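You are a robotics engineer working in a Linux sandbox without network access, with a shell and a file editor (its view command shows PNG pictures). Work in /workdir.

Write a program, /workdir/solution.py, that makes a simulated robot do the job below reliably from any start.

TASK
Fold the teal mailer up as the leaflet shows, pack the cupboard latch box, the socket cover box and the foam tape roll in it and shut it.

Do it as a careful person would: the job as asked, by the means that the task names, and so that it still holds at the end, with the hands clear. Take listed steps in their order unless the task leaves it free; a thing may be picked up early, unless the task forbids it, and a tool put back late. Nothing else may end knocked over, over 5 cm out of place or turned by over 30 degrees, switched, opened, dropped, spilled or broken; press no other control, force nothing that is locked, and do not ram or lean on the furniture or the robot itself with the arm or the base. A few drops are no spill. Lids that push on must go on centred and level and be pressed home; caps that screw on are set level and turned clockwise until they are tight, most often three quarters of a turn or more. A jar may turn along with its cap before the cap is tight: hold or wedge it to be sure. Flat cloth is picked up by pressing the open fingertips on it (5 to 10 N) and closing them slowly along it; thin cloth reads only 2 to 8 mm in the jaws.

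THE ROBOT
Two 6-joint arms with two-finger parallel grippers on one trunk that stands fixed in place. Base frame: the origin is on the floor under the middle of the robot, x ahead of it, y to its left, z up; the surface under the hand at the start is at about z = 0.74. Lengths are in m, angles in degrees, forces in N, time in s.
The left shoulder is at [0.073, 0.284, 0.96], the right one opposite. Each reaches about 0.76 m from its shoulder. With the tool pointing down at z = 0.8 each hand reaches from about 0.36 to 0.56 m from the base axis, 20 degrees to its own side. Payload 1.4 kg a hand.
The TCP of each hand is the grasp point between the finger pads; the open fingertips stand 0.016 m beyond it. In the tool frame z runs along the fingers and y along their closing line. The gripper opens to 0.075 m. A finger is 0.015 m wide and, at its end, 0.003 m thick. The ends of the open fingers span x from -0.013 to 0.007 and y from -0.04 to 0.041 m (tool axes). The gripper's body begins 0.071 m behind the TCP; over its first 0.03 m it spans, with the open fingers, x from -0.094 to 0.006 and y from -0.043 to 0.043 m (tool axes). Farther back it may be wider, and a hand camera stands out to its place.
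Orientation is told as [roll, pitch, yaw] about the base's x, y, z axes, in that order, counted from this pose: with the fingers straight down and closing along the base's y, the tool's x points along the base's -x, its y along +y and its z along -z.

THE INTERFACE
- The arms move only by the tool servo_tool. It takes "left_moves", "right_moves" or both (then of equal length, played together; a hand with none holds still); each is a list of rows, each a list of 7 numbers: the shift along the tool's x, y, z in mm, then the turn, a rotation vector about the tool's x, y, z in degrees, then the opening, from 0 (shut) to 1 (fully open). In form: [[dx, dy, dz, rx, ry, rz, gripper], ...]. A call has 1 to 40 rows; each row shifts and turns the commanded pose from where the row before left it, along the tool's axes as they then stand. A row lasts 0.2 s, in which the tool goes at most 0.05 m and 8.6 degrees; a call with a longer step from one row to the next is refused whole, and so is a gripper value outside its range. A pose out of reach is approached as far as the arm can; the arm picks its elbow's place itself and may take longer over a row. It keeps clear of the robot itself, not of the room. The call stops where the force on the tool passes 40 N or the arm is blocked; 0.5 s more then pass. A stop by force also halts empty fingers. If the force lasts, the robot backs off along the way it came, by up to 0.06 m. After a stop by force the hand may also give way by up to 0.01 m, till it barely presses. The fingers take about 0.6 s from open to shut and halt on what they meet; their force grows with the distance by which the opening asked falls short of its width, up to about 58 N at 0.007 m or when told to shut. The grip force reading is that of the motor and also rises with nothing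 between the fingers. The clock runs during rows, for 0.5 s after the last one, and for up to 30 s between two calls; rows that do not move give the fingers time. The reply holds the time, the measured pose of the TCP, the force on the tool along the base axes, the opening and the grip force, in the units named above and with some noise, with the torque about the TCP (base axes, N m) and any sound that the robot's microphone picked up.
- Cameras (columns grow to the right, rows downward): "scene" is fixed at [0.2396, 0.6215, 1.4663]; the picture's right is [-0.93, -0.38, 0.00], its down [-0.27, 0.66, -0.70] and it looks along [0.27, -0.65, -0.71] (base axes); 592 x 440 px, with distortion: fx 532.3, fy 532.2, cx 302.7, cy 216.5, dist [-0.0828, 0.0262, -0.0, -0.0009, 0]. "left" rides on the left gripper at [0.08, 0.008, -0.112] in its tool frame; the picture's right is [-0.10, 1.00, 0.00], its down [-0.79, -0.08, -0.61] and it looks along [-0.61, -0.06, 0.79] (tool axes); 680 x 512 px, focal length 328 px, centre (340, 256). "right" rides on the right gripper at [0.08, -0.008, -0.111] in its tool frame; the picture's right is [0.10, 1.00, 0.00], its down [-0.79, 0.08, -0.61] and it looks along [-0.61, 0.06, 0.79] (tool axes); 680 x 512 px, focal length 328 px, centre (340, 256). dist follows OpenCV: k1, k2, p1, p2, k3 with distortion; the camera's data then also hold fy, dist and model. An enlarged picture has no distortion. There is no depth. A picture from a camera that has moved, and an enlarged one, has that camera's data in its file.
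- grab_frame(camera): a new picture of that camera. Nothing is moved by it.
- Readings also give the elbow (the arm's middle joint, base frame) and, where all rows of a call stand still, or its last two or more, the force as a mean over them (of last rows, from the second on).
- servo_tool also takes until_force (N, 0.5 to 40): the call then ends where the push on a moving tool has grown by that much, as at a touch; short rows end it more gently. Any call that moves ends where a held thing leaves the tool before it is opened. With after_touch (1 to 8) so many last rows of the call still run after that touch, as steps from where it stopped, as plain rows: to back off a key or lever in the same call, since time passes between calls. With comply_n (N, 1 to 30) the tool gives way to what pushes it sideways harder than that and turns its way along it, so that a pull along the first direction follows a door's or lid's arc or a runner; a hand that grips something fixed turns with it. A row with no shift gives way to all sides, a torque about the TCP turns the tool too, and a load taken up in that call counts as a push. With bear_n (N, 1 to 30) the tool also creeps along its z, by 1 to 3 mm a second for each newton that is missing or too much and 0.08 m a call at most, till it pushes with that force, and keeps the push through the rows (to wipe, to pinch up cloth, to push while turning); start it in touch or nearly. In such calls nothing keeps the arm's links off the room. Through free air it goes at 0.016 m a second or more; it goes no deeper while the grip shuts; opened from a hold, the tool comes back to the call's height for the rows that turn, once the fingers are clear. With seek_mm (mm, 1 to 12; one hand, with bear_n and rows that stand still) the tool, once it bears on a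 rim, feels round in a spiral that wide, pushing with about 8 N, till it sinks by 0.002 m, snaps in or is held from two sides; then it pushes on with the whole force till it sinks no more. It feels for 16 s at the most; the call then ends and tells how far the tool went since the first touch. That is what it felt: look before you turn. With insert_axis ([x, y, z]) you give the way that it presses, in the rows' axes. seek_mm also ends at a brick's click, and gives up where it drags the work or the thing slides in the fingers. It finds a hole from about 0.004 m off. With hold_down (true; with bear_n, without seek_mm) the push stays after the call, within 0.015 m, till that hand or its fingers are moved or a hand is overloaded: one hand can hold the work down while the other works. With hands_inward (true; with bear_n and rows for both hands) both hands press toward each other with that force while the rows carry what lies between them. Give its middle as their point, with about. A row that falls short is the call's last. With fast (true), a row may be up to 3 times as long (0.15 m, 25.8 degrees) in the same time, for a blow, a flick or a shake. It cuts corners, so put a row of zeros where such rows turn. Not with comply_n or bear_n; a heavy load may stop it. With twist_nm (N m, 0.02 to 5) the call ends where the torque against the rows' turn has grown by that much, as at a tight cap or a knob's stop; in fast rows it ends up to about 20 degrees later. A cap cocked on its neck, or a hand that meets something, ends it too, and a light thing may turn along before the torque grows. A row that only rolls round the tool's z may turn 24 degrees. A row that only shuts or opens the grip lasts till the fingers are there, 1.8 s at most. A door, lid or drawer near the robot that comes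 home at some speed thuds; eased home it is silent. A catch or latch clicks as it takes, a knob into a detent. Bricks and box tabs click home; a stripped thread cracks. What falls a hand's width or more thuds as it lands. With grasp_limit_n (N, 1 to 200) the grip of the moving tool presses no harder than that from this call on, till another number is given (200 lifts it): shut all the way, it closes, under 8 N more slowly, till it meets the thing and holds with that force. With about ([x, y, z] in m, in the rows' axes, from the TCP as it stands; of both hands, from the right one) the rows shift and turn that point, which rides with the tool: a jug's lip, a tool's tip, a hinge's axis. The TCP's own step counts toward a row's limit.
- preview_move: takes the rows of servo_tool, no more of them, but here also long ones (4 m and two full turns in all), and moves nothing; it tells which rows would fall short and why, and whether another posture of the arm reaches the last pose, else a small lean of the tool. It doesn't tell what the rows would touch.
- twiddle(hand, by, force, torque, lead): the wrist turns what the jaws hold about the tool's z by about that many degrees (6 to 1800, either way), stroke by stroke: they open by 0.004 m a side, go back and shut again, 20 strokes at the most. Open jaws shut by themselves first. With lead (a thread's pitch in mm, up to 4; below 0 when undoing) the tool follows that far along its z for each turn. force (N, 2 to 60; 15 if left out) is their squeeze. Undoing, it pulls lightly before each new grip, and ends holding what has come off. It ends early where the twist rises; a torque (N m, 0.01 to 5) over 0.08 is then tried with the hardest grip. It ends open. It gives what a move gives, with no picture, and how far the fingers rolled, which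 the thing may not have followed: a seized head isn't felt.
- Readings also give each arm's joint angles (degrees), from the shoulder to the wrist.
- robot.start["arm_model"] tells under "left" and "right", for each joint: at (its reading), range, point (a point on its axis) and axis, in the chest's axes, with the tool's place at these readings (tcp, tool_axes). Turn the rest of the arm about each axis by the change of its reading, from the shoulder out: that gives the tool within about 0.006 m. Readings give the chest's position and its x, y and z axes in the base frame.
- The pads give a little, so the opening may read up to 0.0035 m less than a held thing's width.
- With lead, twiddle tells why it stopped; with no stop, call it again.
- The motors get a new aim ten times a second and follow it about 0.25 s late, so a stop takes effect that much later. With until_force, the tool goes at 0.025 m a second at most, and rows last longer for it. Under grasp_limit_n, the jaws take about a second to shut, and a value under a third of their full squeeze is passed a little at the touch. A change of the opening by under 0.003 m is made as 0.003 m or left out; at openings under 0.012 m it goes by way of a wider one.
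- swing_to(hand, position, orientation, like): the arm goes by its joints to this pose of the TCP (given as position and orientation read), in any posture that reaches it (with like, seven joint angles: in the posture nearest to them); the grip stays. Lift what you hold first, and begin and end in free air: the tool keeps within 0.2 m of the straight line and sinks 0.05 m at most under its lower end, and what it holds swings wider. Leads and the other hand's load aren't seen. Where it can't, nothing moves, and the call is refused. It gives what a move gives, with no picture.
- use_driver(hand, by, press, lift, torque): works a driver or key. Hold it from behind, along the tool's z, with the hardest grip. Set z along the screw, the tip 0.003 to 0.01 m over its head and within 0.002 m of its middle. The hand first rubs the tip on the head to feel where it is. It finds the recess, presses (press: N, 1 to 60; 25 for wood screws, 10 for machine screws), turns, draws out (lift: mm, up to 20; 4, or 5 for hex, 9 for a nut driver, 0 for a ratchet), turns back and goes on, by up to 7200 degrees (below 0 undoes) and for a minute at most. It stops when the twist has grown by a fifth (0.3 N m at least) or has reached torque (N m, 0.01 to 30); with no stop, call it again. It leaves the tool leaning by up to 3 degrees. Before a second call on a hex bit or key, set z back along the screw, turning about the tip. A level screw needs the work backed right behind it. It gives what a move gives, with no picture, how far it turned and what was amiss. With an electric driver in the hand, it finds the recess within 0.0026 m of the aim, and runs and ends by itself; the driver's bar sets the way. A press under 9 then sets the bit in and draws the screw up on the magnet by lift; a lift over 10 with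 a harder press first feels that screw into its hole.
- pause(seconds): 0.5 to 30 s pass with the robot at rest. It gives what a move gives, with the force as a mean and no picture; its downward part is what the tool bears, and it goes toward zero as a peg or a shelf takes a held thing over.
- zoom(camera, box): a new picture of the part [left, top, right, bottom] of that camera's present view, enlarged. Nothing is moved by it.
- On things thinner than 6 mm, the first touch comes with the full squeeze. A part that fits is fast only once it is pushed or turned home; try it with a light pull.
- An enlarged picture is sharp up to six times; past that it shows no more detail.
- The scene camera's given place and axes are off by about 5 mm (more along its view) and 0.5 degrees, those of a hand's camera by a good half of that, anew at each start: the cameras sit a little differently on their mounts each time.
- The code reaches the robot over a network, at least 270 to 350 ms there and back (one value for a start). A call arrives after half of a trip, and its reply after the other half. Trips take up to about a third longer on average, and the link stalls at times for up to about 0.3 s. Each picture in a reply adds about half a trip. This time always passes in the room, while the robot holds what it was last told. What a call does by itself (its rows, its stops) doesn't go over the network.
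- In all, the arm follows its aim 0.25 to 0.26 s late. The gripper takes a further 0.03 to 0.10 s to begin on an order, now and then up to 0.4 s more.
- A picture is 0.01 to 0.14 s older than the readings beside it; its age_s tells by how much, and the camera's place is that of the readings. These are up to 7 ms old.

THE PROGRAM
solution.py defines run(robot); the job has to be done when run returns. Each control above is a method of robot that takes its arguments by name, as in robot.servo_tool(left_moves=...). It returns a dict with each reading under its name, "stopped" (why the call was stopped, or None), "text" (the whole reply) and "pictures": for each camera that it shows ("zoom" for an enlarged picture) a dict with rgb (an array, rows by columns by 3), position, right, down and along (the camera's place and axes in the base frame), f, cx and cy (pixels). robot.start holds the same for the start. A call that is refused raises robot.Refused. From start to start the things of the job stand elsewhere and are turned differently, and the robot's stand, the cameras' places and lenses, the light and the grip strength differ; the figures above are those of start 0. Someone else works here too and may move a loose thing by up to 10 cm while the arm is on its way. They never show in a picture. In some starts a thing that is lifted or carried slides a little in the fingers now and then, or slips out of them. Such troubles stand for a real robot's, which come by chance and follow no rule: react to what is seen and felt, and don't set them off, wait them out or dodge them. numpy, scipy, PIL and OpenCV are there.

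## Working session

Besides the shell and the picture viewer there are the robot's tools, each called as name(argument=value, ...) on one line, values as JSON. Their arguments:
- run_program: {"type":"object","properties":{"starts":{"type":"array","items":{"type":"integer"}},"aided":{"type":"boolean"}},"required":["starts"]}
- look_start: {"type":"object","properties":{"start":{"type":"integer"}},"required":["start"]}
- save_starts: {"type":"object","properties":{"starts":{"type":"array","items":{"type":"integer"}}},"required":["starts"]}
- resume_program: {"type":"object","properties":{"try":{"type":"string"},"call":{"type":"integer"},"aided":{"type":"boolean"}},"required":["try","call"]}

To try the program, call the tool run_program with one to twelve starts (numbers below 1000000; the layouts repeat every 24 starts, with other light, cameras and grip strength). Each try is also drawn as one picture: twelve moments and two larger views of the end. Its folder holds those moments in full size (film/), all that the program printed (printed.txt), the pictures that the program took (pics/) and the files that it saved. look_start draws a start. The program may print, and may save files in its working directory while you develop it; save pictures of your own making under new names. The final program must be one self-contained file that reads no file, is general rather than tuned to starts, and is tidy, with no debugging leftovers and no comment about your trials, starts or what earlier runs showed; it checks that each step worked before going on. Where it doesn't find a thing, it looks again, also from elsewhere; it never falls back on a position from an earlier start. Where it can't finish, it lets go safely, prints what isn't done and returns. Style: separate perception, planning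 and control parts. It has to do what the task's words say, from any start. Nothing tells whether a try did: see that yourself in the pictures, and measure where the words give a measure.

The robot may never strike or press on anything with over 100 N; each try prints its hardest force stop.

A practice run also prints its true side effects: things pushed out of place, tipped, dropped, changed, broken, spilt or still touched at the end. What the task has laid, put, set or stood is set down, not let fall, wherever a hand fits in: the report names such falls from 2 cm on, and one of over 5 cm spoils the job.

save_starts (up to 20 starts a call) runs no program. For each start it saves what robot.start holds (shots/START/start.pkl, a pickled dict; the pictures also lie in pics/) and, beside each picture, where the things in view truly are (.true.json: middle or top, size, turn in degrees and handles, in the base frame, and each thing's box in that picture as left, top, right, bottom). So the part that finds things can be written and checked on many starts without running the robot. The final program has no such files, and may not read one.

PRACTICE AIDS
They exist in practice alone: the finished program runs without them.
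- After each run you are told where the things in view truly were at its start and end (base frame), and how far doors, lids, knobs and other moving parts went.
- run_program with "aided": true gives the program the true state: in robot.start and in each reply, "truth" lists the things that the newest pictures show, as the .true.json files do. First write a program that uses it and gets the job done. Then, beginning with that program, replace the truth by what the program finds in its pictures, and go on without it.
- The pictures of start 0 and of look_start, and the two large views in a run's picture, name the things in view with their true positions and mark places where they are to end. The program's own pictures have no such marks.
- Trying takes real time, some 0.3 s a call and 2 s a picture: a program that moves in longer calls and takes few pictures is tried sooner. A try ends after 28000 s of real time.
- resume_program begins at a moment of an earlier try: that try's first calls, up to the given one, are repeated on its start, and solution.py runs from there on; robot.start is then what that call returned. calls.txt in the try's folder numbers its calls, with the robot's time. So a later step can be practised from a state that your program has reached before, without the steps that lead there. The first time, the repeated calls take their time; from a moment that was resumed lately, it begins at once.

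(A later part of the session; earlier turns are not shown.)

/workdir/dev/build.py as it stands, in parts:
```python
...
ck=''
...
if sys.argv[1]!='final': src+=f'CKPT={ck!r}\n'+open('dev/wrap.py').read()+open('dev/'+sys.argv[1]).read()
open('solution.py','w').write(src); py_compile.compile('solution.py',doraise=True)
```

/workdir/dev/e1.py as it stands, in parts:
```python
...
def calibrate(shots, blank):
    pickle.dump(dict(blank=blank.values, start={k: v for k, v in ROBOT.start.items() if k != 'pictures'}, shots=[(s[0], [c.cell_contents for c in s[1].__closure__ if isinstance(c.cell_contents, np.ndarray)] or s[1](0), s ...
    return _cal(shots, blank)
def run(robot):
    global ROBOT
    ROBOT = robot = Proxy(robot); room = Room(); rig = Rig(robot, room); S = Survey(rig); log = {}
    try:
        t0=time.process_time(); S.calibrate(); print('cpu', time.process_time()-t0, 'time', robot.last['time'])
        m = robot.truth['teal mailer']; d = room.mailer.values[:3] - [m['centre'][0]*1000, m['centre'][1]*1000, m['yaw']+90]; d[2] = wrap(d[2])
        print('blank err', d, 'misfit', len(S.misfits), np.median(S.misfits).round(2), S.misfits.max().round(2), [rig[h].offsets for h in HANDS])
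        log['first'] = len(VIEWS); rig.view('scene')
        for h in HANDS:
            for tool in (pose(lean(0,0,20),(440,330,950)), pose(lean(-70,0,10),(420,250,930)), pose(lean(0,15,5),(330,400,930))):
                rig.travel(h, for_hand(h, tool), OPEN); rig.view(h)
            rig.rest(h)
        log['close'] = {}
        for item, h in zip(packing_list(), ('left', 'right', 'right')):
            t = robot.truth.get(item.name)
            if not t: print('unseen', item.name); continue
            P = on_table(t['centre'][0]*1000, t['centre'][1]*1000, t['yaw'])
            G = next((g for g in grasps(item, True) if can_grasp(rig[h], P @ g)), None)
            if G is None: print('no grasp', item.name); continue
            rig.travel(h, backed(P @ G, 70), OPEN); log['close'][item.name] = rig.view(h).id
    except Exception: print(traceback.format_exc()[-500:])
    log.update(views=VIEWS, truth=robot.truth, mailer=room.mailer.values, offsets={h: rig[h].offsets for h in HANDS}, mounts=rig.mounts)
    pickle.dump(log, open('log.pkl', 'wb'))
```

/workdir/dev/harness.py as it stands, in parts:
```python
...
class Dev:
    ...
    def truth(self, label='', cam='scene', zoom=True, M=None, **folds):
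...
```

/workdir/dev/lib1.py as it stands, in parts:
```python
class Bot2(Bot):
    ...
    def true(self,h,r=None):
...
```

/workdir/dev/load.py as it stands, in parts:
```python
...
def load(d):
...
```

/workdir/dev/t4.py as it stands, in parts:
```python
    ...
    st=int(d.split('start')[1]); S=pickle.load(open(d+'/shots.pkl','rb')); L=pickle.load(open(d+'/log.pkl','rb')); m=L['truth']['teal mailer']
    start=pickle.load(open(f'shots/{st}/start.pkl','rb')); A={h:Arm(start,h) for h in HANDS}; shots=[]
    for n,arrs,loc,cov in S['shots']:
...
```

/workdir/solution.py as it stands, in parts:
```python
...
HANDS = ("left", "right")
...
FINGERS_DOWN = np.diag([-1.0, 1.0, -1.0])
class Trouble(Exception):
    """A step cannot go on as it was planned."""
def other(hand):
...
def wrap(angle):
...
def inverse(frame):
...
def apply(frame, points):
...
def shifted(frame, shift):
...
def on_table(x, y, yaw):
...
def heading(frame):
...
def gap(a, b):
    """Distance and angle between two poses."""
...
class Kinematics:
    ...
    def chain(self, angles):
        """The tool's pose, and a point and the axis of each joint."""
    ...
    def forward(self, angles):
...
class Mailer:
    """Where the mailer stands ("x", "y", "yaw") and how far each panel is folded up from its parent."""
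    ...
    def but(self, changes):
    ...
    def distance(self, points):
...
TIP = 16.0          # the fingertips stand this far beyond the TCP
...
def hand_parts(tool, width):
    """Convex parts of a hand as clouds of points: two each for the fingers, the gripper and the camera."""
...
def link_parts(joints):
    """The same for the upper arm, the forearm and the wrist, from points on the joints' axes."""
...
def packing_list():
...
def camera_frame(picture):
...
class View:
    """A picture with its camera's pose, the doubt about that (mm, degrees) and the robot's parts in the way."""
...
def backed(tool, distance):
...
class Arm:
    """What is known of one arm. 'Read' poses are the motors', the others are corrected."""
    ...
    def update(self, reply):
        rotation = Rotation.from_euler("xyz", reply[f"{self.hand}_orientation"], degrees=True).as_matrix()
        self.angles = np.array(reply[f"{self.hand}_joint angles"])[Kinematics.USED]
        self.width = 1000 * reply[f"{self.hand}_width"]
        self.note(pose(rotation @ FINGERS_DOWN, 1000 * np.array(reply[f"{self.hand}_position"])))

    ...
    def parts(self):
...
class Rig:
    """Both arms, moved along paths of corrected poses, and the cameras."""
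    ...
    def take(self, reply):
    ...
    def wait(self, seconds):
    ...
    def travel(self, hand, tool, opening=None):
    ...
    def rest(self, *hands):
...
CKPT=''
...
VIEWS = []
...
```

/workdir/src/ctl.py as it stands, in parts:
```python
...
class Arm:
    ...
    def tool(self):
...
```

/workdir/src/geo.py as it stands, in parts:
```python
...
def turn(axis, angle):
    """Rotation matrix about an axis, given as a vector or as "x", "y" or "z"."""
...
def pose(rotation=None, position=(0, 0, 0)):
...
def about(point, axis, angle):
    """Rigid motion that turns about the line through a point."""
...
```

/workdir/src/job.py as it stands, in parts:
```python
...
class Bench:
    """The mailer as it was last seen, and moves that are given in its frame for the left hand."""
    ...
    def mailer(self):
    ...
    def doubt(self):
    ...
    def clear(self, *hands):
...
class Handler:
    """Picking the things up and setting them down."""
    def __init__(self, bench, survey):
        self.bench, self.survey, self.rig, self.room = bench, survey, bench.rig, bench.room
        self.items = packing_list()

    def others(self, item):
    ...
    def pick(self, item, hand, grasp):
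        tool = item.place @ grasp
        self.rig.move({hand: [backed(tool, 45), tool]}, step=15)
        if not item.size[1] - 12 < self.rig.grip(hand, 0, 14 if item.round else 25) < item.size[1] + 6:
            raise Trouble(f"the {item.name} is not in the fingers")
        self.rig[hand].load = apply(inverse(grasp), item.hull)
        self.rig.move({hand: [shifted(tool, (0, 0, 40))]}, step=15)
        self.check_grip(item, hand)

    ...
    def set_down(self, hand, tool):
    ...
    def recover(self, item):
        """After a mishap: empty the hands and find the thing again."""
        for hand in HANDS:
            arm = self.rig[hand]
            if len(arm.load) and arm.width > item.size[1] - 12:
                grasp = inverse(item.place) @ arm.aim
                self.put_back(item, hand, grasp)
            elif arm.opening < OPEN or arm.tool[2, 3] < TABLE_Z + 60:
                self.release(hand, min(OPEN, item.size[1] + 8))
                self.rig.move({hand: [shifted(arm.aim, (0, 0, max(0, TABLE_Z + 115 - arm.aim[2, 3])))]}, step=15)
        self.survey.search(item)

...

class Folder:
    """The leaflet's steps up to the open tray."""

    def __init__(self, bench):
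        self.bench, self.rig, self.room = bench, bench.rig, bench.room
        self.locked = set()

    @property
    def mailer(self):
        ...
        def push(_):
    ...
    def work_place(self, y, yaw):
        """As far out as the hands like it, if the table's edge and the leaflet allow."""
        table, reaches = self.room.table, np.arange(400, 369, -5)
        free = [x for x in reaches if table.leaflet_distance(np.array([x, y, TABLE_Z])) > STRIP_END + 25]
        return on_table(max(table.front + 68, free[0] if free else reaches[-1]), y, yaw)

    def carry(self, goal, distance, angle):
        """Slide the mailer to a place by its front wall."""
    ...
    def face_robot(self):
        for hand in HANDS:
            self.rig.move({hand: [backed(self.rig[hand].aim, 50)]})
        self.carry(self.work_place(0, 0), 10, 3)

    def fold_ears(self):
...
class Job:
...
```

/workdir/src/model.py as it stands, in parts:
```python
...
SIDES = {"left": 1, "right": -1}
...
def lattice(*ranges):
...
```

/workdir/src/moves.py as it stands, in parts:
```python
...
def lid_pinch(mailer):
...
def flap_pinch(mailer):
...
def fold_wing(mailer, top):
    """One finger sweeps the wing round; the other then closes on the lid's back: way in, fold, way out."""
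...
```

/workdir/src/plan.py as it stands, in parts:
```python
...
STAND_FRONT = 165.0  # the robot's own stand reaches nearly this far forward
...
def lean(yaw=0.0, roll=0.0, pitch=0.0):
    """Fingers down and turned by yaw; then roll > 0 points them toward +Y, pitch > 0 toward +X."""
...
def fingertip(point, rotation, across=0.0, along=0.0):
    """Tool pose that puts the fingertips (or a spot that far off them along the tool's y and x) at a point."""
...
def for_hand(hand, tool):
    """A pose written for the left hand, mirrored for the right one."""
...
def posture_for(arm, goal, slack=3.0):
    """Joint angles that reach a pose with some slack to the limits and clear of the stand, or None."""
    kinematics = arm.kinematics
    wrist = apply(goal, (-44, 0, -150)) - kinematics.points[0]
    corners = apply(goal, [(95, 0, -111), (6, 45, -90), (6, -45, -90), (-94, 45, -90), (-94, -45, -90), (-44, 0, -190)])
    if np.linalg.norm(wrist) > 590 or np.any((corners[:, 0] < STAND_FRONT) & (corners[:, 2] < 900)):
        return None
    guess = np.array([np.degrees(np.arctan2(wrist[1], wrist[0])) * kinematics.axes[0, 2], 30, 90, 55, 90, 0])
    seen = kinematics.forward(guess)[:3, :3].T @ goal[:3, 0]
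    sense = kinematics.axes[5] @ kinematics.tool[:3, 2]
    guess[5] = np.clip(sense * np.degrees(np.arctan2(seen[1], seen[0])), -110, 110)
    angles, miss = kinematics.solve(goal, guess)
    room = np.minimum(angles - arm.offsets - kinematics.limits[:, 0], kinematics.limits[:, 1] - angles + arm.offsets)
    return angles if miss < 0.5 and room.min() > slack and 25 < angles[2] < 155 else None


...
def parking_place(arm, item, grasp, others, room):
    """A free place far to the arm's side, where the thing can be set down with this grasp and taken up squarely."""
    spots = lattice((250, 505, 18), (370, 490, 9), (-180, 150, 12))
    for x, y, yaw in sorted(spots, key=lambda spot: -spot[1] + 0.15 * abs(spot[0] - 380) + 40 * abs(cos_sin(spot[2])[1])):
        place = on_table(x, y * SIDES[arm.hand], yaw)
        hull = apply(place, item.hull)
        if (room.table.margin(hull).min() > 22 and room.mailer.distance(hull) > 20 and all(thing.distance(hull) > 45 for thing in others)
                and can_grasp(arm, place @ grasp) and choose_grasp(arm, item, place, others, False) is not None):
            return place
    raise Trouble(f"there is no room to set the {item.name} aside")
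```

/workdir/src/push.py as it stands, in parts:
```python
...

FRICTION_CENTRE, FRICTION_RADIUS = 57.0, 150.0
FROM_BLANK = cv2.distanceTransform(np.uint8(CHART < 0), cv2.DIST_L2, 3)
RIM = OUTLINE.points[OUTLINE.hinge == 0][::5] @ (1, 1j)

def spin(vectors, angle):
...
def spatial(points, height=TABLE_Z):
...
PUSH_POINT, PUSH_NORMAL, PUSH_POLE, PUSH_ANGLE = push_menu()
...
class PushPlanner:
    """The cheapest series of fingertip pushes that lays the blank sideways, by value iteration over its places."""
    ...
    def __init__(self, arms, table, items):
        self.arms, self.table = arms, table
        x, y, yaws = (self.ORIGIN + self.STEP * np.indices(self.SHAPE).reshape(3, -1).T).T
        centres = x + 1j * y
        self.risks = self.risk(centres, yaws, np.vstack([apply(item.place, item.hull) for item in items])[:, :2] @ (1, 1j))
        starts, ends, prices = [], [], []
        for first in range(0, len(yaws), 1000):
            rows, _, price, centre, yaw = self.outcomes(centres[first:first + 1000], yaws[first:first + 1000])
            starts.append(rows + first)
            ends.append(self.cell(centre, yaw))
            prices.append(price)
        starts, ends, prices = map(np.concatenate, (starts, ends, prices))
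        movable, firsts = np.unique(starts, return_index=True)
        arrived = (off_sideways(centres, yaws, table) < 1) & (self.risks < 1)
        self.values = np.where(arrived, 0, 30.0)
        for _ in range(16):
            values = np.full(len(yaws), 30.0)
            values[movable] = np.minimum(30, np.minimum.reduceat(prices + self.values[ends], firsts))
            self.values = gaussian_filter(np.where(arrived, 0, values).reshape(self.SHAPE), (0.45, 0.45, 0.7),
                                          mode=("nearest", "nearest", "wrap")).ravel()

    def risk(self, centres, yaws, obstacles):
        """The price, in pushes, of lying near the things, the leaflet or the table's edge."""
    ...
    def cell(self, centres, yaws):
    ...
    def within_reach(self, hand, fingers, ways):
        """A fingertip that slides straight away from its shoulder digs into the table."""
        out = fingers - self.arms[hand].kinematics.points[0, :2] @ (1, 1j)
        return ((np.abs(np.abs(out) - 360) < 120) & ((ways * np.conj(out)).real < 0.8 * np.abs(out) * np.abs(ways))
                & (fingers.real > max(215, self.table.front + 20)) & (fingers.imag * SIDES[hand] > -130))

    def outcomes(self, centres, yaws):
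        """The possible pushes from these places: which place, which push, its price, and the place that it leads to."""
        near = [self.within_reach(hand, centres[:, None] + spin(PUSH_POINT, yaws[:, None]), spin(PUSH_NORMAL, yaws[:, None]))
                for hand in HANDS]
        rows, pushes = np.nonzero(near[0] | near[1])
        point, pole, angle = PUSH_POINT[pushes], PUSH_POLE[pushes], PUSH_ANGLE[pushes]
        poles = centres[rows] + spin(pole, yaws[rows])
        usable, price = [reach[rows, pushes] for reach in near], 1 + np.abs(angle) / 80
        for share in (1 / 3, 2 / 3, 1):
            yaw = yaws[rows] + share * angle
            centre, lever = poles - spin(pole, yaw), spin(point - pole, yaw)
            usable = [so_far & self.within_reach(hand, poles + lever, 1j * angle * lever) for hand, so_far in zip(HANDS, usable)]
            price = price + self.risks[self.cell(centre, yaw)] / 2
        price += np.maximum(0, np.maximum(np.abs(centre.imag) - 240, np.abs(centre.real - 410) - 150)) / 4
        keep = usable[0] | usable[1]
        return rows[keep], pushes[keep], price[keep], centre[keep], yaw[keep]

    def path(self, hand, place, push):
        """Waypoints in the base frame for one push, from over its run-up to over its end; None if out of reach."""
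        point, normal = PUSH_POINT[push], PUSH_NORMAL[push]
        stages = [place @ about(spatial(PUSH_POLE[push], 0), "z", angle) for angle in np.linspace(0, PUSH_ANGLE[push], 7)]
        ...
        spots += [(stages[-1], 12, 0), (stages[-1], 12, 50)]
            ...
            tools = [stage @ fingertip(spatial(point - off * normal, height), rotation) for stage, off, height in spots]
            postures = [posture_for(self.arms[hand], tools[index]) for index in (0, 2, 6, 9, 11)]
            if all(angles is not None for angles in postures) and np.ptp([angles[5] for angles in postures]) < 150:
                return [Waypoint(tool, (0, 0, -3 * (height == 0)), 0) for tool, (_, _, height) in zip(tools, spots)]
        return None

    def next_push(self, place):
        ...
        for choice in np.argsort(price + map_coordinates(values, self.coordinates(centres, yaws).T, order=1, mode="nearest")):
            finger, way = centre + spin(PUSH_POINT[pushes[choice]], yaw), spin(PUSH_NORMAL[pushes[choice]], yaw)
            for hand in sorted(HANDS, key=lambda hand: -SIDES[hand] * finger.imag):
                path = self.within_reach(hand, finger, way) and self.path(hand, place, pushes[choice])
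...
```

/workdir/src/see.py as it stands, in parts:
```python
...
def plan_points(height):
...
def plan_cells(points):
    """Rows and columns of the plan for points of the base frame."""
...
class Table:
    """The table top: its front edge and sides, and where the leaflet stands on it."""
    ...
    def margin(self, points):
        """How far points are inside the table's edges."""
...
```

```bash
cd /workdir; python3 - <<'E'
s=open('src/job.py').read()
s=s.replace('''                grasp = inverse(item.place) @ arm.aim
                self.put_back(item, hand, grasp)
''','''                self.rig.travel(hand, shifted(self.taken_at, (0, 0, 40)))
                self.set_down(hand, self.taken_at)
''').replace('''        tool = item.place @ grasp
        self.rig.move({hand: [backed(tool, 45), tool]}''','''        tool = self.taken_at = item.place @ grasp
        self.rig.move({hand: [backed(tool, 45), tool]}''').replace('''        self.items = packing_list()
''','''        self.items, self.taken_at = packing_list(), None
''')
open('src/job.py','w').write(s)
E
cat > dev/wrap.py <<'E'


# ---- dev wrapper
import pickle, base64, time, traceback, zlib, io
np.set_printoptions(linewidth=200, suppress=True, precision=1)
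MOCK = globals().get('MOCK', False); FALLBACK = True; LOOKS = []; VIEWS = []; LINES = []
def say(*a, loud=False):
    line = f"{ROBOT.last['time']:.0f} " + ' '.join(map(str, a)); LINES.append(line)
    if loud or MOCK: print(line)
class Proxy:
    def __init__(self, robot, n=0): self._r = robot; self.n = n; self.start = robot.start; self.Refused = robot.Refused; self.last = robot.start; self.truth = {t['name']: t for t in robot.start.get('truth', [])}; self.fresh = {}
    def __getattr__(self, k):
        f = getattr(self._r, k)
        def g(**a):
            r = f(**a); self.n += 1; self.last = r if 'time' in r else self.last
            if k in ('grab_frame', 'zoom'):
                T = {t['name']: t for t in r.get('truth', [])}; self.truth.update(T); self.fresh.update(T)
            elif k == 'servo_tool':
                extra = [l for l in r.get('text', '').split('\n') if l and not l.startswith(('left', 'right', 'chest', 'time', 'stops so far'))]
                if extra: say('  ~', self.n, ' | '.join(extra)[:200])
            return r
        return g
_vinit = View.__init__
def vinit(self, picture, frame, doubt, parts):
    _vinit(self, picture, frame, doubt, parts); self.id = len(VIEWS)
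    VIEWS.append(dict(picture={k: v for k, v in picture.items() if k != 'rgb'}, frame=frame, doubt=doubt, robot_depth=np.float16(self.robot_depth), time=ROBOT.last['time'], n=ROBOT.n))
View.__init__ = vinit
NAMES = {'front wall': 'front', 'back wall': 'back', 'lid': 'lid', 'tuck flap': 'flap'}
def short(n): n = n.replace('teal mailer ', ''); return NAMES.get(n, n.replace(' wall top', ' top').replace(' wall', '').replace(' lid wing', ' wing'))
def abbr(n): return n if ' ' not in n else ''.join(w[0] for w in n.split()).upper()
def true_values(T):
    out = {short(n): t['now'] for n, t in T.items() if 'now' in t and n.startswith('teal')}; m = T.get('teal mailer')
    if m:
        yaw = m['yaw'] + 90; ax = [np.degrees(np.arctan2(t['axis'][1], t['axis'][0])) + d for n, d in (('left outer wall', 0), ('right outer wall', 180), ('front wall', -90), ('back wall', 90)) for t in [T.get('teal mailer ' + n)] if t]
        out.update(x=m['centre'][0] * 1000, y=m['centre'][1] * 1000, yaw=yaw + np.sum([wrap(a - yaw) for a in ax if abs(wrap(a - yaw)) < 2]) / (1 + len(ax)))
    return out
def fmt(d): return ' '.join(f'{abbr(k)}={v:.0f}' for k, v in d.items())
_look = Bench.look; _Trouble = Trouble.__init__
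def tinit(self, *a): _Trouble(self, *a); say('TROUBLE', ROBOT.n, *a, loud=True)
Trouble.__init__ = tinit
_more = Bench.more_views
def more(self, hand):
    for i, v in enumerate(_more(self, hand)):
        if i == 3 and FALLBACK and ROBOT.fresh: return
        yield v
Bench.more_views = more
def look(self, hand, least=2):
    if MOCK: self.spans = {}; return SNAP(self, hand)
    ROBOT.fresh = {}; rec = dict(step=STEP, first=len(VIEWS), guess=self.mailer.values, doubt=self.doubt(), spans=dict(self.spans), least=least, hand=hand); ok = True; t0 = time.process_time()
    try: _look(self, hand, least)
    except Trouble:
        ok = False
        if not (FALLBACK and ROBOT.fresh): raise
    finally:
        T = true_values(ROBOT.fresh); rec.update(last=len(VIEWS), estimate=self.mailer.values, ok=ok, truth=T, cpu=time.process_time() - t0); LOOKS.append(rec)
    err = {k: self.mailer[k] - v if k in 'xy' else wrap(self.mailer[k] - v) for k, v in T.items()}
    bad = {k: e for k, e in err.items() if abs(e) > {'x': 4, 'y': 4, 'yaw': 2}.get(k, 4)}
    say(f"look#{len(LOOKS)-1} n{ROBOT.n} {hand[0]}{rec['last']-rec['first']} {rec['cpu']:.1f}s", self.mailer.values[:3].round(), fmt({k: T.get(k, self.mailer[k]) for k in rec['spans']}), *(['ERR', fmt(bad)] if bad else []))
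    if FALLBACK and T and (not ok or any(abs(e) > {'x': 8, 'y': 8, 'yaw': 4}.get(k, 7) for k, e in err.items())):
        say('  fallback', loud=False); self.room.mailer = self.mailer.but({k: v for k, v in T.items() if not ok or k in bad}); self.spans = {}
Bench.look = look
_sight = Handler.sight
def sight(self, item, hand, radius=150.0):
    if MOCK: return True
    ROBOT.fresh = {}; ok = _sight(self, item, hand, radius); t = ROBOT.fresh.get(item.name)
    say('sight', f'v{len(VIEWS)-1}', item.name[:6], ok, item.place[:2, 3].round(), round(heading(item.place)), *(['err', (item.place[:2, 3] - np.array(t['centre'][:2]) * 1000).round(), 0 if item.round else round((heading(item.place) - t['yaw'] + 90) % 180 - 90), 'z', t['centre'][2]] if t else []))
    return ok
Handler.sight = sight
_grip = Rig.grip
def grip(self, hand, opening, limit=200):
    w = _grip(self, hand, opening, limit)
    if opening == 0 and not MOCK: say('  grip', hand, round(w, 1))
    return w
Rig.grip = grip
_move = Rig.move
def move(self, paths, *a, **k):
    _move(self, paths, *a, **k)
    for h in paths:
        lag = self[h].lag
        if np.linalg.norm(lag) > 9 and not MOCK and self.room.mailer:
            I = inverse(self.room.mailer.place); say('  lag', ROBOT.n, h[0], 'at', apply(I @ self[h].aim, (0, 0, TIP)).round(), 'short by', (I[:3, :3] @ lag).round())
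Rig.move = move
class Saver(pickle.Pickler):
    def persistent_id(self, o): return 'ROBOT' if isinstance(o, Proxy) else o.__name__ if isinstance(o, type) and o.__module__ == Job.__module__ and globals().get(o.__name__) is o else None
class Loader(pickle.Unpickler):
    def persistent_load(self, k): return globals()[k]
def checkpoint(job, name):
    if MOCK: return
    job.rig.wait(0.5); b = io.BytesIO(); Saver(b).dump(job)
    pickle.dump(dict(job=b.getvalue(), n=ROBOT.n, time=ROBOT.last['time'], lp=ROBOT.last['left_position'], next=name), open(f'ck_{name}.pkl', 'wb')); say('CK', name, ROBOT.n)
def begin(robot):
    global ROBOT
    if not CKPT: ROBOT = Proxy(robot); return Job(ROBOT), 0
    ck = min(pickle.loads(zlib.decompress(base64.b64decode(CKPT))), key=lambda c: abs(c['time'] - robot.start['time']) + 100 * np.abs(np.array(c['lp']) - robot.start['left_position']).sum())
    ROBOT = Proxy(robot, ck['n']); job = Loader(io.BytesIO(ck['job'])).load(); job.rig.take(robot.start)
    return job, ck['next']
def steps(robot, last=99, before=None):
    global STEP, JOB
    job, first = begin(robot); JOB = job
    if MOCK: first = PREPARE(job, first)
    try:
        for STEP, (what, step) in list(enumerate(job.steps()))[first:last + 1]:
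            say('==', STEP, what)
            if before: before(job, STEP)
            step(); checkpoint(job, STEP + 1)
            if STEP == 0 and 'teal mailer' in ROBOT.truth: T = true_values(ROBOT.truth); say('blank err', [round(float(wrap(job.rig.room.mailer[k] - T[k])), 1) for k in ('x', 'y', 'yaw')])
        say('DONE', loud=True)
    except Exception as e: say('FAILED in', STEP, '' if isinstance(e, Trouble) else traceback.format_exc()[-700:], loud=True)
    if not MOCK:
        open('log.txt', 'w').write('\n'.join(LINES) + '\n'); pickle.dump(dict(views=VIEWS, looks=LOOKS, truth=ROBOT.truth), open('log.pkl', 'wb'))
E
cat > dev/mock.py <<'E'
"""offline check of solution.py with a kinematic robot: python3 dev/mock.py START... | ck RUNPREFIX k"""
import sys,pickle,json,os,glob,numpy as np,cv2,types,zlib,base64
M=types.ModuleType('sol'); sys.modules['sol']=M; G=M.__dict__; G['MOCK']=True; exec(compile(open('solution.py').read(),'solution.py','exec'),G); globals().update({k:v for k,v in G.items() if not k.startswith('__')})
EDGE=[170,290,330,240,220,280,220,190,200,210,210,220,330,140,160,190,170,170,300,220,210,220,220,270]
QUIET='-q' in sys.argv; args=[a for a in sys.argv[1:] if a!='-q']
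class Mock:
    class Refused(Exception): pass
    def __init__(s,st):
        s.st=st; s.start=pickle.load(open(f'shots/{st}/start.pkl','rb')); t=json.load(open(f'shots/{st}/pics/000_scene.true.json')); s.T={x['name']:x for x in (t if isinstance(t,list) else t['things'])}; s.t=0; s.w={h:75 for h in HANDS}; s.first=dict(s.start)
    def reply(s,text=''):
        r={'stopped':None,'text':text,'time':round(s.t,1)}
        for h in HANDS:
            a=G['JOB'].rig[h]; T=shifted(a.kinematics.forward(a.posture),-a.shift)
            r[h+'_position']=T[:3,3]/1000; r[h+'_orientation']=Rotation.from_matrix(T[:3,:3]@FINGERS_DOWN).as_euler('xyz',degrees=True); r[h+'_joint angles']=np.insert(a.posture,2,0); r[h+'_width']=(49 if G['STEP'] in(2,11) and a.opening==0 else a.opening)/1000
        return r
    def pause(s,seconds): s.t+=seconds; return s.reply()
    def servo_tool(s,left_moves=None,right_moves=None,**k):
        R={h:m for h,m in(('left',left_moves),('right',right_moves)) if m}; n=len(next(iter(R.values()))); s.t+=n*.2+.9; text=''
        for h,m in R.items():
            if any(np.linalg.norm(r[:3])>50 or np.linalg.norm(r[3:6])>8.6 for r in m): print('   !!! ROW TOO LONG',h,G['STEP'])
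            a=G['JOB'].rig[h]
            if G['STEP'] in(9,10) and abs(a.push[2]+20)<.1: text='heard: click, click'
        return s.reply(text)
_row=Arm.row_to; low={}
def row(a,goal,push,opening):
    r=_row(a,goal,push,opening); job=G['JOB']; o=job.rig[other(a.hand)]; q=a.posture+a.offsets; T,J,_=a.kinematics.chain(q); To,Jo,_=o.kinematics.chain(o.posture+o.offsets)
    P=np.vstack(hand_parts(T,opening)+link_parts(J)[1:]); Q=np.vstack(hand_parts(To,o.opening)+link_parts(Jo)[1:]); m=np.minimum(a.posture-a.kinematics.limits[:,0],a.kinematics.limits[:,1]-a.posture)
    B=np.vstack(hand_parts(T,opening)[2:]); items=[i.distance(P) for i in job.handler.items if i.place is not None and G['STEP'] not in(2,11) and i.place[2,3]<741]
    for k,v,lim in (('arms',cKDTree(Q).query(P)[0].min(),15),(f'J{m.argmin()+1}',m.min(),3),('elbow',q[2],25),('miss',-gap(T,goal)[0],-2),('stand',np.maximum(P[:,0]-165,P[:,2]-900).min(),0),('body',B[:,2].min()-740,8),('item',min(items+[99]),12)):
        if v<lim: key=(G['STEP'],a.hand[0],k); low[key]=min(low.get(key,99),round(v))
    return r
Arm.row_to=row
def prepare(job,first):
    if first: return first
    m=G['ROBOT']._r; t=m.T['teal mailer']; room=job.rig.room; room.mailer=Mailer([t['centre'][0]*1000,t['centre'][1]*1000,t['yaw']+90]); p=m.first['pictures']['scene']
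    room.table=Table([View(p,camera_frame(p),(1,1),[q for a in job.rig.arms.values() for q in a.parts()])],room.mailer); room.table.front=EDGE[m.st]+8; room.table.left=max(room.table.left,490); room.table.right=min(room.table.right,-490)
    for i in job.handler.items: t=m.T[i.name]; i.place=on_table(t['centre'][0]*1000,t['centre'][1]*1000,t['yaw'])
    G['STEP']=0; job.rig.rest(); return 2
def snap(bench,hand):
    if bench.mailer['back']==4: bench.room.mailer=bench.mailer.but({'back':4.1})
G['PREPARE']=prepare; G['SNAP']=snap
if QUIET: G['say']=lambda *a,loud=False: print('  ',G['ROBOT'].last['time'],*a) if loud else None
if args[0]=='ck':
    for f in sorted(glob.glob(f'runs/{args[1]}*/ck_{args[2]}.pkl')):
        c=pickle.load(open(f,'rb')); G['CKPT']=base64.b64encode(zlib.compress(pickle.dumps([c]))); m=Mock(0); job=G['Loader']; G['ROBOT']=None; G['JOB']=G['Loader'](G['io'].BytesIO(c['job'])).load(); G['STEP']=0; m.t=c['time']; m.start=m.reply(); low.clear(); print(f); G['run'](m); print(low)
else:
    for st in map(int,args): low.clear(); G['CKPT']=''; print('start',st); G['run'](Mock(st)); print('  ',' '.join(f'{k[0]}{k[1]}:{k[2]}={v}' for k,v in low.items()))
E
echo 'def run(robot): steps(robot)' > dev/e1.py; python3 dev/build.py e1.py && time python3 dev/mock.py 10
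```

```text
start 10
4 == 2 set the things aside
52 == 3 lay the blank sideways
117 == 4 raise the front wall
163 == 5 raise the back wall
220 == 6 set both walls upright
267 == 7 turn the mailer to the front
307 == 8 fold the four ears in
414 == 9 roll the left side wall
477   ~ 152 heard: click, click
481 == 10 roll the right side wall
541   ~ 173 heard: click, click
544 == 11 pack the things
651 == 12 fold the tuck flap
686 == 13 fold the lid's wings
745 == 14 shut the lid
808 DONE
   3r:J6=3 7r:J6=3
real	0m10.287s
user	0m10.099s
sys	0m0.248s
```

```bash
cd /workdir; (python3 dev/mock.py -q $(seq 0 11) > /tmp/a.txt 2>&1 & python3 dev/mock.py -q $(seq 12 23) > /tmp/b.txt 2>&1; wait); cat /tmp/a.txt /tmp/b.txt | tr '\n' ' ' | sed 's/start /\n/g; s/  */ /g'
```

```text
0 766.5 DONE 3l:stand=-14 7r:J6=3 
1 799.3 DONE 3r:item=0 7l:J6=2 
2 737.3 DONE 3l:item=6 10r:item=6 
3 700.1 TROUBLE 224 a pose is out of the left arm's reach 712.6 TROUBLE 229 a pose is out of the left arm's reach 712.6 TROUBLE 229 a pose is out of the left arm's reach 712.6 TROUBLE 229 could not fold the right wing 712.6 FAILED in 13 7l:J6=3 
4 774.3 DONE 7l:J6=3 
5 813.4 DONE 7l:J6=2 
6 782.7 DONE 3r:stand=-11 7l:J6=3 
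7 741.4 DONE 7l:J6=3 
8 764.2 DONE 3r:stand=-13 7l:J6=3 
9 676.2 TROUBLE 219 a pose is out of the left arm's reach 688.7 TROUBLE 224 a pose is out of the left arm's reach 688.7 TROUBLE 224 a pose is out of the left arm's reach 688.7 TROUBLE 224 could not fold the right wing 688.7 FAILED in 13 3r:stand=-3 7l:J6=2 
10 808.2 DONE 3r:J6=3 7r:J6=3 
11 803.2 DONE 7l:J6=3 
12 8.5 TROUBLE 3 there is no room to set the foam tape roll aside 8.5 FAILED in 2 File "solution.py", line 1822, in clear_table self.recover(item) ~~~~~~~~~~~~^^^^^^ File "solution.py", line 1810, in recover self.survey.search(item) ~~~~~~~~~~~~~~~~~~^^^^^^ File "solution.py", line 1574, in search where, views = self.room.table.margin(plan_points(0)) > -10, [self.rig.view("scene")] ~~~~~~~~~~~~~^^^^^^^^^ File "solution.py", line 1499, in view picture = self.robot.grab_frame(camera=camera)["pictures"][camera] ^^^^^^^^^^^^^^^^^^^^^ File "solution.py", line 2166, in __getattr__ f = getattr(self._r, k) AttributeError: 'Mock' object has no attribute 'grab_frame' 
13 714.8 TROUBLE 227 a pose is out of the left arm's reach 727.3 TROUBLE 232 a pose is out of the left arm's reach 727.3 TROUBLE 232 a pose is out of the left arm's reach 727.3 TROUBLE 232 could not fold the right wing 727.3 FAILED in 13 2r:stand=0 3r:item=8 3l:stand=-8 7r:J6=3 11r:stand=0 
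14 770.2 DONE 3r:stand=-14 7l:J6=3 
15 661.3 TROUBLE 218 a pose is out of the left arm's reach 673.8 TROUBLE 223 a pose is out of the left arm's reach 673.8 TROUBLE 223 a pose is out of the left arm's reach 673.8 TROUBLE 223 could not fold the right wing 673.8 FAILED in 13 2r:stand=0 3l:stand=-15 7r:J6=2 11r:stand=0 
16 662.0 TROUBLE 219 a pose is out of the left arm's reach 674.5 TROUBLE 224 a pose is out of the left arm's reach 674.5 TROUBLE 224 a pose is out of the left arm's reach 674.5 TROUBLE 224 could not fold the right wing 674.5 FAILED in 13 2r:stand=0 3l:stand=-10 3l:item=11 7l:J6=3 11r:stand=0 
17 784.9 DONE 2r:stand=-7 7l:J6=3 11r:stand=0 
18 730.9 TROUBLE 230 a pose is out of the left arm's reach 743.4 TROUBLE 235 a pose is out of the left arm's reach 743.4 TROUBLE 235 a pose is out of the left arm's reach 743.4 TROUBLE 235 could not fold the right wing 743.4 FAILED in 13 7r:J6=3 
19 783.7 DONE 7l:J6=3 
20 646.9 TROUBLE 204 a pose is out of the left arm's reach 659.4 TROUBLE 209 a pose is out of the left arm's reach 659.4 TROUBLE 209 a pose is out of the left arm's reach 659.4 TROUBLE 209 could not fold the right wing 659.4 FAILED in 13 3r:item=8 7r:J6=3 
21 789.4 DONE 7l:J6=3 
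22 661.1 TROUBLE 218 a pose is out of the left arm's reach 673.6 TROUBLE 223 a pose is out of the left arm's reach 673.6 TROUBLE 223 a pose is out of the left arm's reach 673.6 TROUBLE 223 could not fold the right wing 673.6 FAILED in 13 3l:stand=-9 7r:J6=3 
23 829.9 DONE 2r:stand=-4 7l:J6=2 
```

```bash
cd /workdir; python3 - <<'E'
s=open('src/plan.py').read()
s=s.replace("lattice((250, 505, 18), (370, 490, 9), (-180, 150, 12))","lattice((265, 535, 19), (385, 565, 13), (-180, 150, 12))").replace("-spot[1] + 0.15 * abs(spot[0] - 380)","max(485 - spot[1], (spot[1] - 485) / 5) + 0.15 * abs(spot[0] - 380)")
open('src/plan.py','w').write(s)
s=open('src/push.py').read()
s=s.replace("self.arms, self.table = arms, table","self.arms, self.table, self.items = arms, table, items")
s=s.replace('''            postures = [posture_for(self.arms[hand], tools[index]) for index in (0, 2, 6, 9, 11)]
''','''            swept = np.vstack([part for tool in tools for part in hand_parts(tool, 0)])
            if swept[:, 0].min() < STAND_FRONT + 8 or any(item.distance(swept) < 18 for item in self.items):
                continue
            postures = [posture_for(self.arms[hand], tools[index], 5) for index in (0, 2, 6, 9, 11)]
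''')
open('src/push.py','w').write(s)
E
cat > dev/t7.py <<'E'
exec(open('dev/load.py').read())
st=pickle.load(open('shots/10/start.pkl','rb')); A={h:Arm(st,h) for h in HANDS}
print(A['left'].kinematics.limits.T)
def q(h,P,t):
    a=posture_for(A[h],P@for_hand(h,t),-50); return None if a is None else a.round()
m=FLAT.but({'back':90,'lid':7,'flap':58})
for x in (370,400,430):
  for yaw in (0,):
    P=on_table(x,0,yaw); print(x,yaw)
    print('  flap pinch',q('left',P,backed(flap_pinch(m),60)),q('left',P,flap_pinch(m)),'flipped',q('left',P,flap_pinch(m)@pose(turn('z',180))))
    print('  lid pinch',q('left',P,backed(lid_pinch(m),95)),q('left',P,lid_pinch(m)))
    w=fold_wing(m,168); print('  wing',q('left',P,w[0][0].tool),q('left',P,w[1][6].tool),q('left',P,w[1][-1].tool))
E
python3 dev/t7.py
```

```text
[[-148.  -88.    2.  -88.    2. -118.]
 [ 173.  118.  175.   88.  178.  118.]]
370 0
  flap pinch None [ 15.  13. 155. -60.  49.  98.] flipped None
  lid pinch [ -1.  19. 111.  44.  38.  88.] [ 11.  26. 118.  16.  41. 107.]
  wing [-7. 41. 90. 51. 38. 78.] [  7.  28. 120.  15.  39. 101.] [ 15.  29. 120.   7.  42. 112.]
400 0
  flap pinch None [ 14.  18. 148. -56.  48.  98.] flipped None
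  lid pinch [ -1.  25. 103.  47.  38.  88.] [ 10.  31. 110.  20.  40. 106.]
  wing [-7. 47. 79. 56. 38. 79.] [  7.  33. 112.  20.  39. 100.] [ 13.  34. 112.  12.  41. 110.]
430 0
  flap pinch [  4.  12. 149. -47.  38.  93.] [ 12.  22. 141. -53.  46.  97.] flipped [ 26.   8. 151. -52.  59. -78.]
  lid pinch [-1. 31. 94. 50. 38. 88.] [  9.  36. 101.  25.  40. 105.]
  wing [-6. 54. 66. 61. 38. 80.] [  6.  38. 103.  24.  39. 100.] [ 12.  39. 102.  17.  41. 109.]
```

```bash
cd /workdir; python3 - <<'E'
s=open('src/plan.py').read()
s=s.replace("25 < angles[2] < 155","25 < angles[2] < 165 - 2 * slack")
open('src/plan.py','w').write(s)
s=open('src/job.py').read()
s=s.replace("np.arange(400, 369, -5)","np.arange(WORK_X, 369, -5)").replace("        self.carry(self.work_place(0, 0), 10, 3)\n","        self.carry(self.work_place(0, 0), 20, 10)\n        self.carry(on_table(WORK_X, 0, 0), 10, 3)\n")
s=s.replace('class Folder:','WORK_X = 405.0  # both hands reach all round the mailer when its middle lies this far ahead\n\n\nclass Folder:')
open('src/job.py','w').write(s)
E
python3 dev/build.py e1.py; (python3 dev/mock.py -q 0 1 3 9 12 13 > /tmp/a.txt 2>&1 & python3 dev/mock.py -q 14 15 16 17 18 20 > /tmp/b.txt 2>&1; wait); cat /tmp/a.txt /tmp/b.txt | tr '\n' ' ' | sed 's/start /\n/g; s/  */ /g' | cut -c1-300; echo 'def run(robot): steps(robot,6)' > dev/e1.py; python3 dev/build.py e1.py
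```

```text
0 785.3 DONE 
1 419.3 TROUBLE 107 could not turn the blank 419.3 FAILED in 3 
3 796.6 DONE 
9 785.5 DONE 
12 860.5 DONE 
13 994.0 DONE 2r:stand=0 11r:stand=0 
14 774.4 DONE 
15 791.0 DONE 2r:stand=0 11r:stand=0 
16 779.4 DONE 2r:stand=0 11r:stand=0 
17 766.4 DONE 2r:stand=-16 11r:stand=0 
18 819.7 DONE 
20 741.2 DONE 
```

```bash
cd /workdir; cat > dev/e2.py <<'E'
_np=PushPlanner.next_push; _pp=PushPlanner.path
def np_(self,place):
    self.rej=0; r=_np(self,place); print('   ',place[:2,3].round(),round(heading(place)),r[0],'rej',self.rej,'V',self.values[self.cell(np.array(place[:2,3]@(1,1j)),heading(place))].round(1),r[1][0].tool[:2,3].round(),[i.place[:2,3].round() for i in self.items] if not hasattr(self,'s') else ''); self.s=1; return r
def pp(self,*a):
    r=_pp(self,*a); self.rej+=r is None; return r
PushPlanner.next_push=np_; PushPlanner.path=pp
def run(robot): steps(robot,3)
E
python3 dev/build.py e2.py; python3 dev/mock.py -q 1 13 | awk 'NR<10 || (NR>34 && NR<48)'
```

```text
start 1
    [464.  78.] -151 left rej 0 V 5.1 [333. 310.] [array([385., 475.]), array([ 385., -460.]), array([ 505., -460.])]
    [480.   4.] -146 right rej 0 V 5.0 [319.  92.] 
    [497. -49.] -134 left rej 0 V 4.0 [416. 133.] 
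    [462. -56.] -119 left rej 0 V 2.8 [464. 112.] 
    [ 403. -102.] -97 right rej 33 V 1.2 [ 546. -309.] 
    [391. -94.] -101 left rej 24 V 1.3 [389.  57.] 
    [ 379. -109.] -97 right rej 28 V 2.2 [ 523. -316.] 
    [ 371. -108.] -101 right rej 11 V 2.2 [ 418. -382.] 
start 13
    [295. -92.] 22 right rej 0 V 6.5 [313.  91.] [array([385., 430.]), array([ 265., -430.]), array([ 385., -430.])]
    [ 316. -117.] 15 right rej 12 V 5.3 [ 387. -373.] 
    [318. -41.] 20 right rej 0 V 4.3 [ 453. -165.] 
    [315.  14.] 32 right rej 7 V 3.2 [ 456. -211.] 
    [309.  36.] 33 left rej 14 V 3.2 [375. 279.] 
    [312.  22.] 29 right rej 13 V 3.2 [466. -78.] 
    [309.  38.] 33 left rej 14 V 3.2 [375. 281.] 
    [311.  24.] 29 right rej 14 V 3.2 [465. -76.] 
    [308.  40.] 33 left rej 13 V 3.2 [375. 283.] 
    [311.  26.] 29 right rej 14 V 3.2 [465. -74.] 
    [308.  42.] 33 left rej 13 V 3.2 [375. 285.] 
    [310.  28.] 29 right rej 7 V 3.2 [464. -72.] 
```

```bash
cd /workdir; cat > dev/e2.py <<'E'
_pp=PushPlanner.path; N=[0]
def pp(self,hand,place,push):
    r=_pp(self,hand,place,push)
    if r is None and N[0]<400:
        N[0]+=1
        point, normal = PUSH_POINT[push], PUSH_NORMAL[push]
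        stages = [place @ about(spatial(PUSH_POLE[push], 0), "z", angle) for angle in np.linspace(0, PUSH_ANGLE[push], 7)]
        spots = [(stages[0], 22, 50), (stages[0], 22, 8), (stages[0], 22, 0)] + [(stage, 4, 0) for stage in stages]+[(stages[-1], 12, 0), (stages[-1], 12, 50)]; why=[]
        for slant in (0, 45, -45, 90, -90):
            rotation = lean(np.degrees(np.angle(normal)) + 180 + slant)
            tools = [stage @ fingertip(spatial(point - off * normal, height), rotation) for stage, off, height in spots]
            swept = np.vstack([part for tool in tools for part in hand_parts(tool, 0)])
            why.append(('S' if swept[:, 0].min() < STAND_FRONT + 8 else '')+('I' if any(item.distance(swept) < 18 for item in self.items) else '')+''.join('.' if posture_for(self.arms[hand], tools[index], 5) is not None else 'x' for index in (0, 2, 6, 9, 11)))
        J=self.arms[hand].kinematics.points[0,:2]
        if N[0]%9==0: print(hand,tools[0][:2,3].round(),tools[-1][:2,3].round(),round(np.linalg.norm(tools[0][:2,3]-J)),round(np.linalg.norm(tools[-1][:2,3]-J)),round(wrap(heading(place)+np.degrees(np.angle(normal))+180)),*why)
    return r
PushPlanner.path=pp
def run(robot): steps(robot,3)
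E
python3 dev/build.py e2.py; python3 dev/mock.py -q 13 1 | head -40
```

```text
start 13
left [198.  43.] [282.  87.] 291 308 -165 Sxxxxx Sxxx.. Sxxxxx Sxx... Sxxxxx
left [ 230. -132.] [276. -94.] 464 449 -148 Sxxx.. Sxx... Sxxxxx S..... Sxxxxx
left [ 228. -112.] [ 262. -111.] 445 458 -147 Sxxx.x Sxx... Sxxxxx S..... Sxxxxx
left [197. -77.] [287. -45.] 401 413 -151 Sxxx.. Sxx... Sxxxxx Sxx... Sxxxxx
left [ 222. -121.] [269. -85.] 451 438 -151 Sxxx.. Sxx... Sxxxxx S..... Sxxxxx
left [ 228. -110.] [ 261. -109.] 443 456 -147 Sxxx.x Sxx... Sxxxxx S..... Sxxxxx
left [196. -75.] [286. -43.] 399 411 -151 Sxxx.. Sxx... Sxxxxx Sxx... Sxxxxx
left [ 221. -119.] [ 255. -120.] 448 463 -151 Sxxxxx Sxx... Sxxxxx S..... Sxxxxx
left [200. -66.] [234. -65.] 392 404 -147 Sxxxxx Sxx... Sxxxxx Sxx... Sxxxxx
left [ 220. -116.] [ 315. -101.] 446 475 -151 Sxx... Sxx... Sxxxxx S..... Sxxxxx
left [ 220. -116.] [ 254. -118.] 446 461 -151 Sxxxxx Sxx... Sxxxxx S..... Sxxxxx
left [200. -64.] [233. -63.] 389 402 -147 Sxxxxx Sxx... Sxxxxx Sxx... Sxxxxx
left [ 220. -114.] [ 279. -120.] 444 474 -151 Sxxx.. Sxx... Sxxxxx S..... Sxxxxx
left [ 226. -104.] [ 285. -106.] 436 464 -147 Sxxx.. Sxx... Sxxxxx S..... Sxxxxx
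left [ 219. -112.] [ 278. -103.] 442 459 -151 Sxxx.. Sxx... Sxxxxx S..... Sxxxxx
left [201. -76.] [296. -81.] 402 448 -148 Sxxx.. Sxx... Sxxxxx Sxx... Sxxxxx
left [ 227. -119.] [ 261. -119.] 451 465 -148 Sxxxxx Sxx... Sxxxxx S..... Sxxxxx
left [208. -84.] [348. -80.] 411 477 -146 Sxx... Sxx... Sxxxxx S.x... Sxxxxx
   306.8 DONE
   2r:stand=0
start 1
right [ 358. -419.] [ 366. -324.] 321 307 -97 I..... I..... Ixxxxx I..... Ixxxxx
right [ 322. -414.] [ 357. -368.] 285 305 -97 I..... I..... I..xxx I..... xxxxx
right [ 322. -414.] [ 316. -380.] 285 268 -97 I..... I..... I..xxx I..... xxxxx
right [ 358. -419.] [ 342. -390.] 321 296 -97 I..... I..... Ixxxxx I..... Ixxxxx
right [ 336. -410.] [ 358. -317.] 297 298 -101 I..... I..... Ixxxxx I..... Ixxxxx
right [ 327. -408.] [ 350. -385.] 288 302 -101 I..... I..... xxxxx I..... xxxxx
right [ 346. -427.] [ 361. -334.] 313 303 -97 I..... I..... I..xxx I..... Ixxxxx
right [ 346. -427.] [ 355. -368.] 313 303 -97 I..... I..... I..xxx I..... Ixxxxx
right [ 382. -432.] [ 454. -371.] 348 401 -97 I..... I..... I..xxx I..... Ixxxxx
right [ 350. -430.] [ 396. -347.] 318 339 -101 I..... I..... Ixxxxx I..... Ixxxxx
right [ 350. -430.] [ 317. -341.] 318 261 -101 I..... I..... Ixxxxx I..... Ixxxxx
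right [ 321. -429.] [ 315. -396.] 291 272 -106 I..... I..... Ixxxxx I..... Ixxxxx
right [ 321. -431.] [ 314. -398.] 292 273 -106 I..... I..... Ixxxxx I..... Ixxxxx
right [ 331. -431.] [ 409. -377.] 301 357 -102 I..... I..... Ixxxxx I..... Ixxxxx
right [ 315. -446.] [ 474. -332.] 294 415 -106 I..... I..... Ixxxxx I..... Ixxxxx
right [ 336. -438.] [ 383. -403.] 308 339 -102 I..... I..... I..xxx I..... Ixxxxx
right [ 320. -453.] [ 437. -376.] 302 384 -105 I..... I..... I..xxx I..... Ixxxxx
right [ 341. -445.] [ 387. -410.] 316 345 -101 I..... I..... I..xx. I..... Ixxxxx
```

```bash
cd /workdir; python3 - <<'E'
s=open('src/push.py').read()
s=s.replace('''        self.risks = self.risk(''','''        self.open_ground = (self.table.margin(plan_points(0)) > 15) & (plan_points(0)[..., 0] > STAND_FRONT + 68)
        for item in items:
            self.open_ground &= np.any(np.abs(apply(inverse(item.place), plan_points(0))) > item.size / 2 + 38, -1)
        self.risks = self.risk(''')
s=s.replace('''                & (fingers.real > max(215, self.table.front + 20)) & (fingers.imag * SIDES[hand] > -130))''','''                & self.open_ground[plan_cells(spatial(fingers))] & (fingers.imag * SIDES[hand] > -130))''')
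s=s.replace('''        near = [self.within_reach(hand, centres[:, None] + spin(PUSH_POINT, yaws[:, None]), spin(PUSH_NORMAL, yaws[:, None]))
                for hand in HANDS]
''','''        run_ups = centres[:, None] + spin(PUSH_POINT - RUN_UP * PUSH_NORMAL, yaws[:, None])
        near = [self.within_reach(hand, run_ups, spin(PUSH_NORMAL, yaws[:, None])) for hand in HANDS]
''')
s=s.replace("[(stages[0], 22, 50), (stages[0], 22, 8), (stages[0], 22, 0)]","[(stages[0], RUN_UP, height) for height in (50, 8, 0)]").replace("FRICTION_CENTRE, FRICTION_RADIUS = 57.0, 150.0\n","FRICTION_CENTRE, FRICTION_RADIUS = 57.0, 150.0\nRUN_UP = 22.0\n")
s=s.replace('''            finger, way = centre + spin(PUSH_POINT[pushes[choice]], yaw), spin(PUSH_NORMAL[pushes[choice]], yaw)
''','''            way = spin(PUSH_NORMAL[pushes[choice]], yaw)
            finger = centre + spin(PUSH_POINT[pushes[choice]], yaw) - RUN_UP * way
''')
open('src/push.py','w').write(s)
E
cat > dev/e2.py <<'E'
_np=PushPlanner.next_push; _pp=PushPlanner.path; rng=np.random.default_rng(1)
def np_(self,place):
    self.rej=0; h,p,E=_np(self,place); print(self.rej,end=',');d=gap(place,E); return h,p,on_table(*(E[:2,3]+rng.normal(0,3+.06*d[0]+.1*d[1],2)),heading(E)+rng.normal(0,2+.15*d[1]))
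def pp(self,*a):
    r=_pp(self,*a); self.rej+=r is None; return r
PushPlanner.next_push=np_; PushPlanner.path=pp
def run(robot): steps(robot,3)
E
python3 dev/build.py e2.py; (python3 dev/mock.py -q $(seq 0 11) > /tmp/a.txt 2>&1 & python3 dev/mock.py -q $(seq 12 23) > /tmp/b.txt 2>&1; wait); cat /tmp/a.txt /tmp/b.txt | tr '\n' ' ' | sed 's/start /\n/g; s/  */ /g' | cut -c1-200; python3 dev/build.py e1.py
```

```text
0 0,0,0,2, 86.1 DONE 
1 0,0,0,0,0,0, 140.1 DONE 
2 0,0,0, 88.6 DONE 
3 0,0,0,0,0, 117.9 DONE 
4 0,0,0,0, 108.9 DONE 
5 0,0,0, 89.5 DONE 
6 0,0,0,0, 102.3 DONE 
7 0,2,0,0, 81.5 DONE 
8 0,0,0,2,1, 114.3 DONE 
9 0,1,0, 103.8 DONE 
10 1,1,0,0, 106.8 DONE 
11 0,0,1,1, 124.5 DONE 
12 0,0,0,0,0,0,0,0,0,0,0,0,0,0,0,0, 201.2 DONE 
13 0,0,0,0,0,0,0, 160.1 DONE 2r:stand=0 
14 0,0,0,0,0,0,0,1, 121.2 DONE 
15 0,0,2,1,0,0, 130.1 DONE 2r:stand=0 
16 2,0,0, 93.2 DONE 2r:stand=0 
17 0,1,1,0,0,0,0, 130.9 DONE 2r:stand=-16 
18 0,0,0,0,0,0,0,0, 150.9 DONE 
19 0,0,0,1, 109.0 DONE 
20 0,1,0,0,3,1, 96.1 DONE 
21 0,0,0,0,0,0, 127.9 DONE 2r:stand=-1 
22 3,1,0, 95.0 DONE 
23 0,0,0,0,0,0, 116.9 DONE 2r:stand=-4 
```

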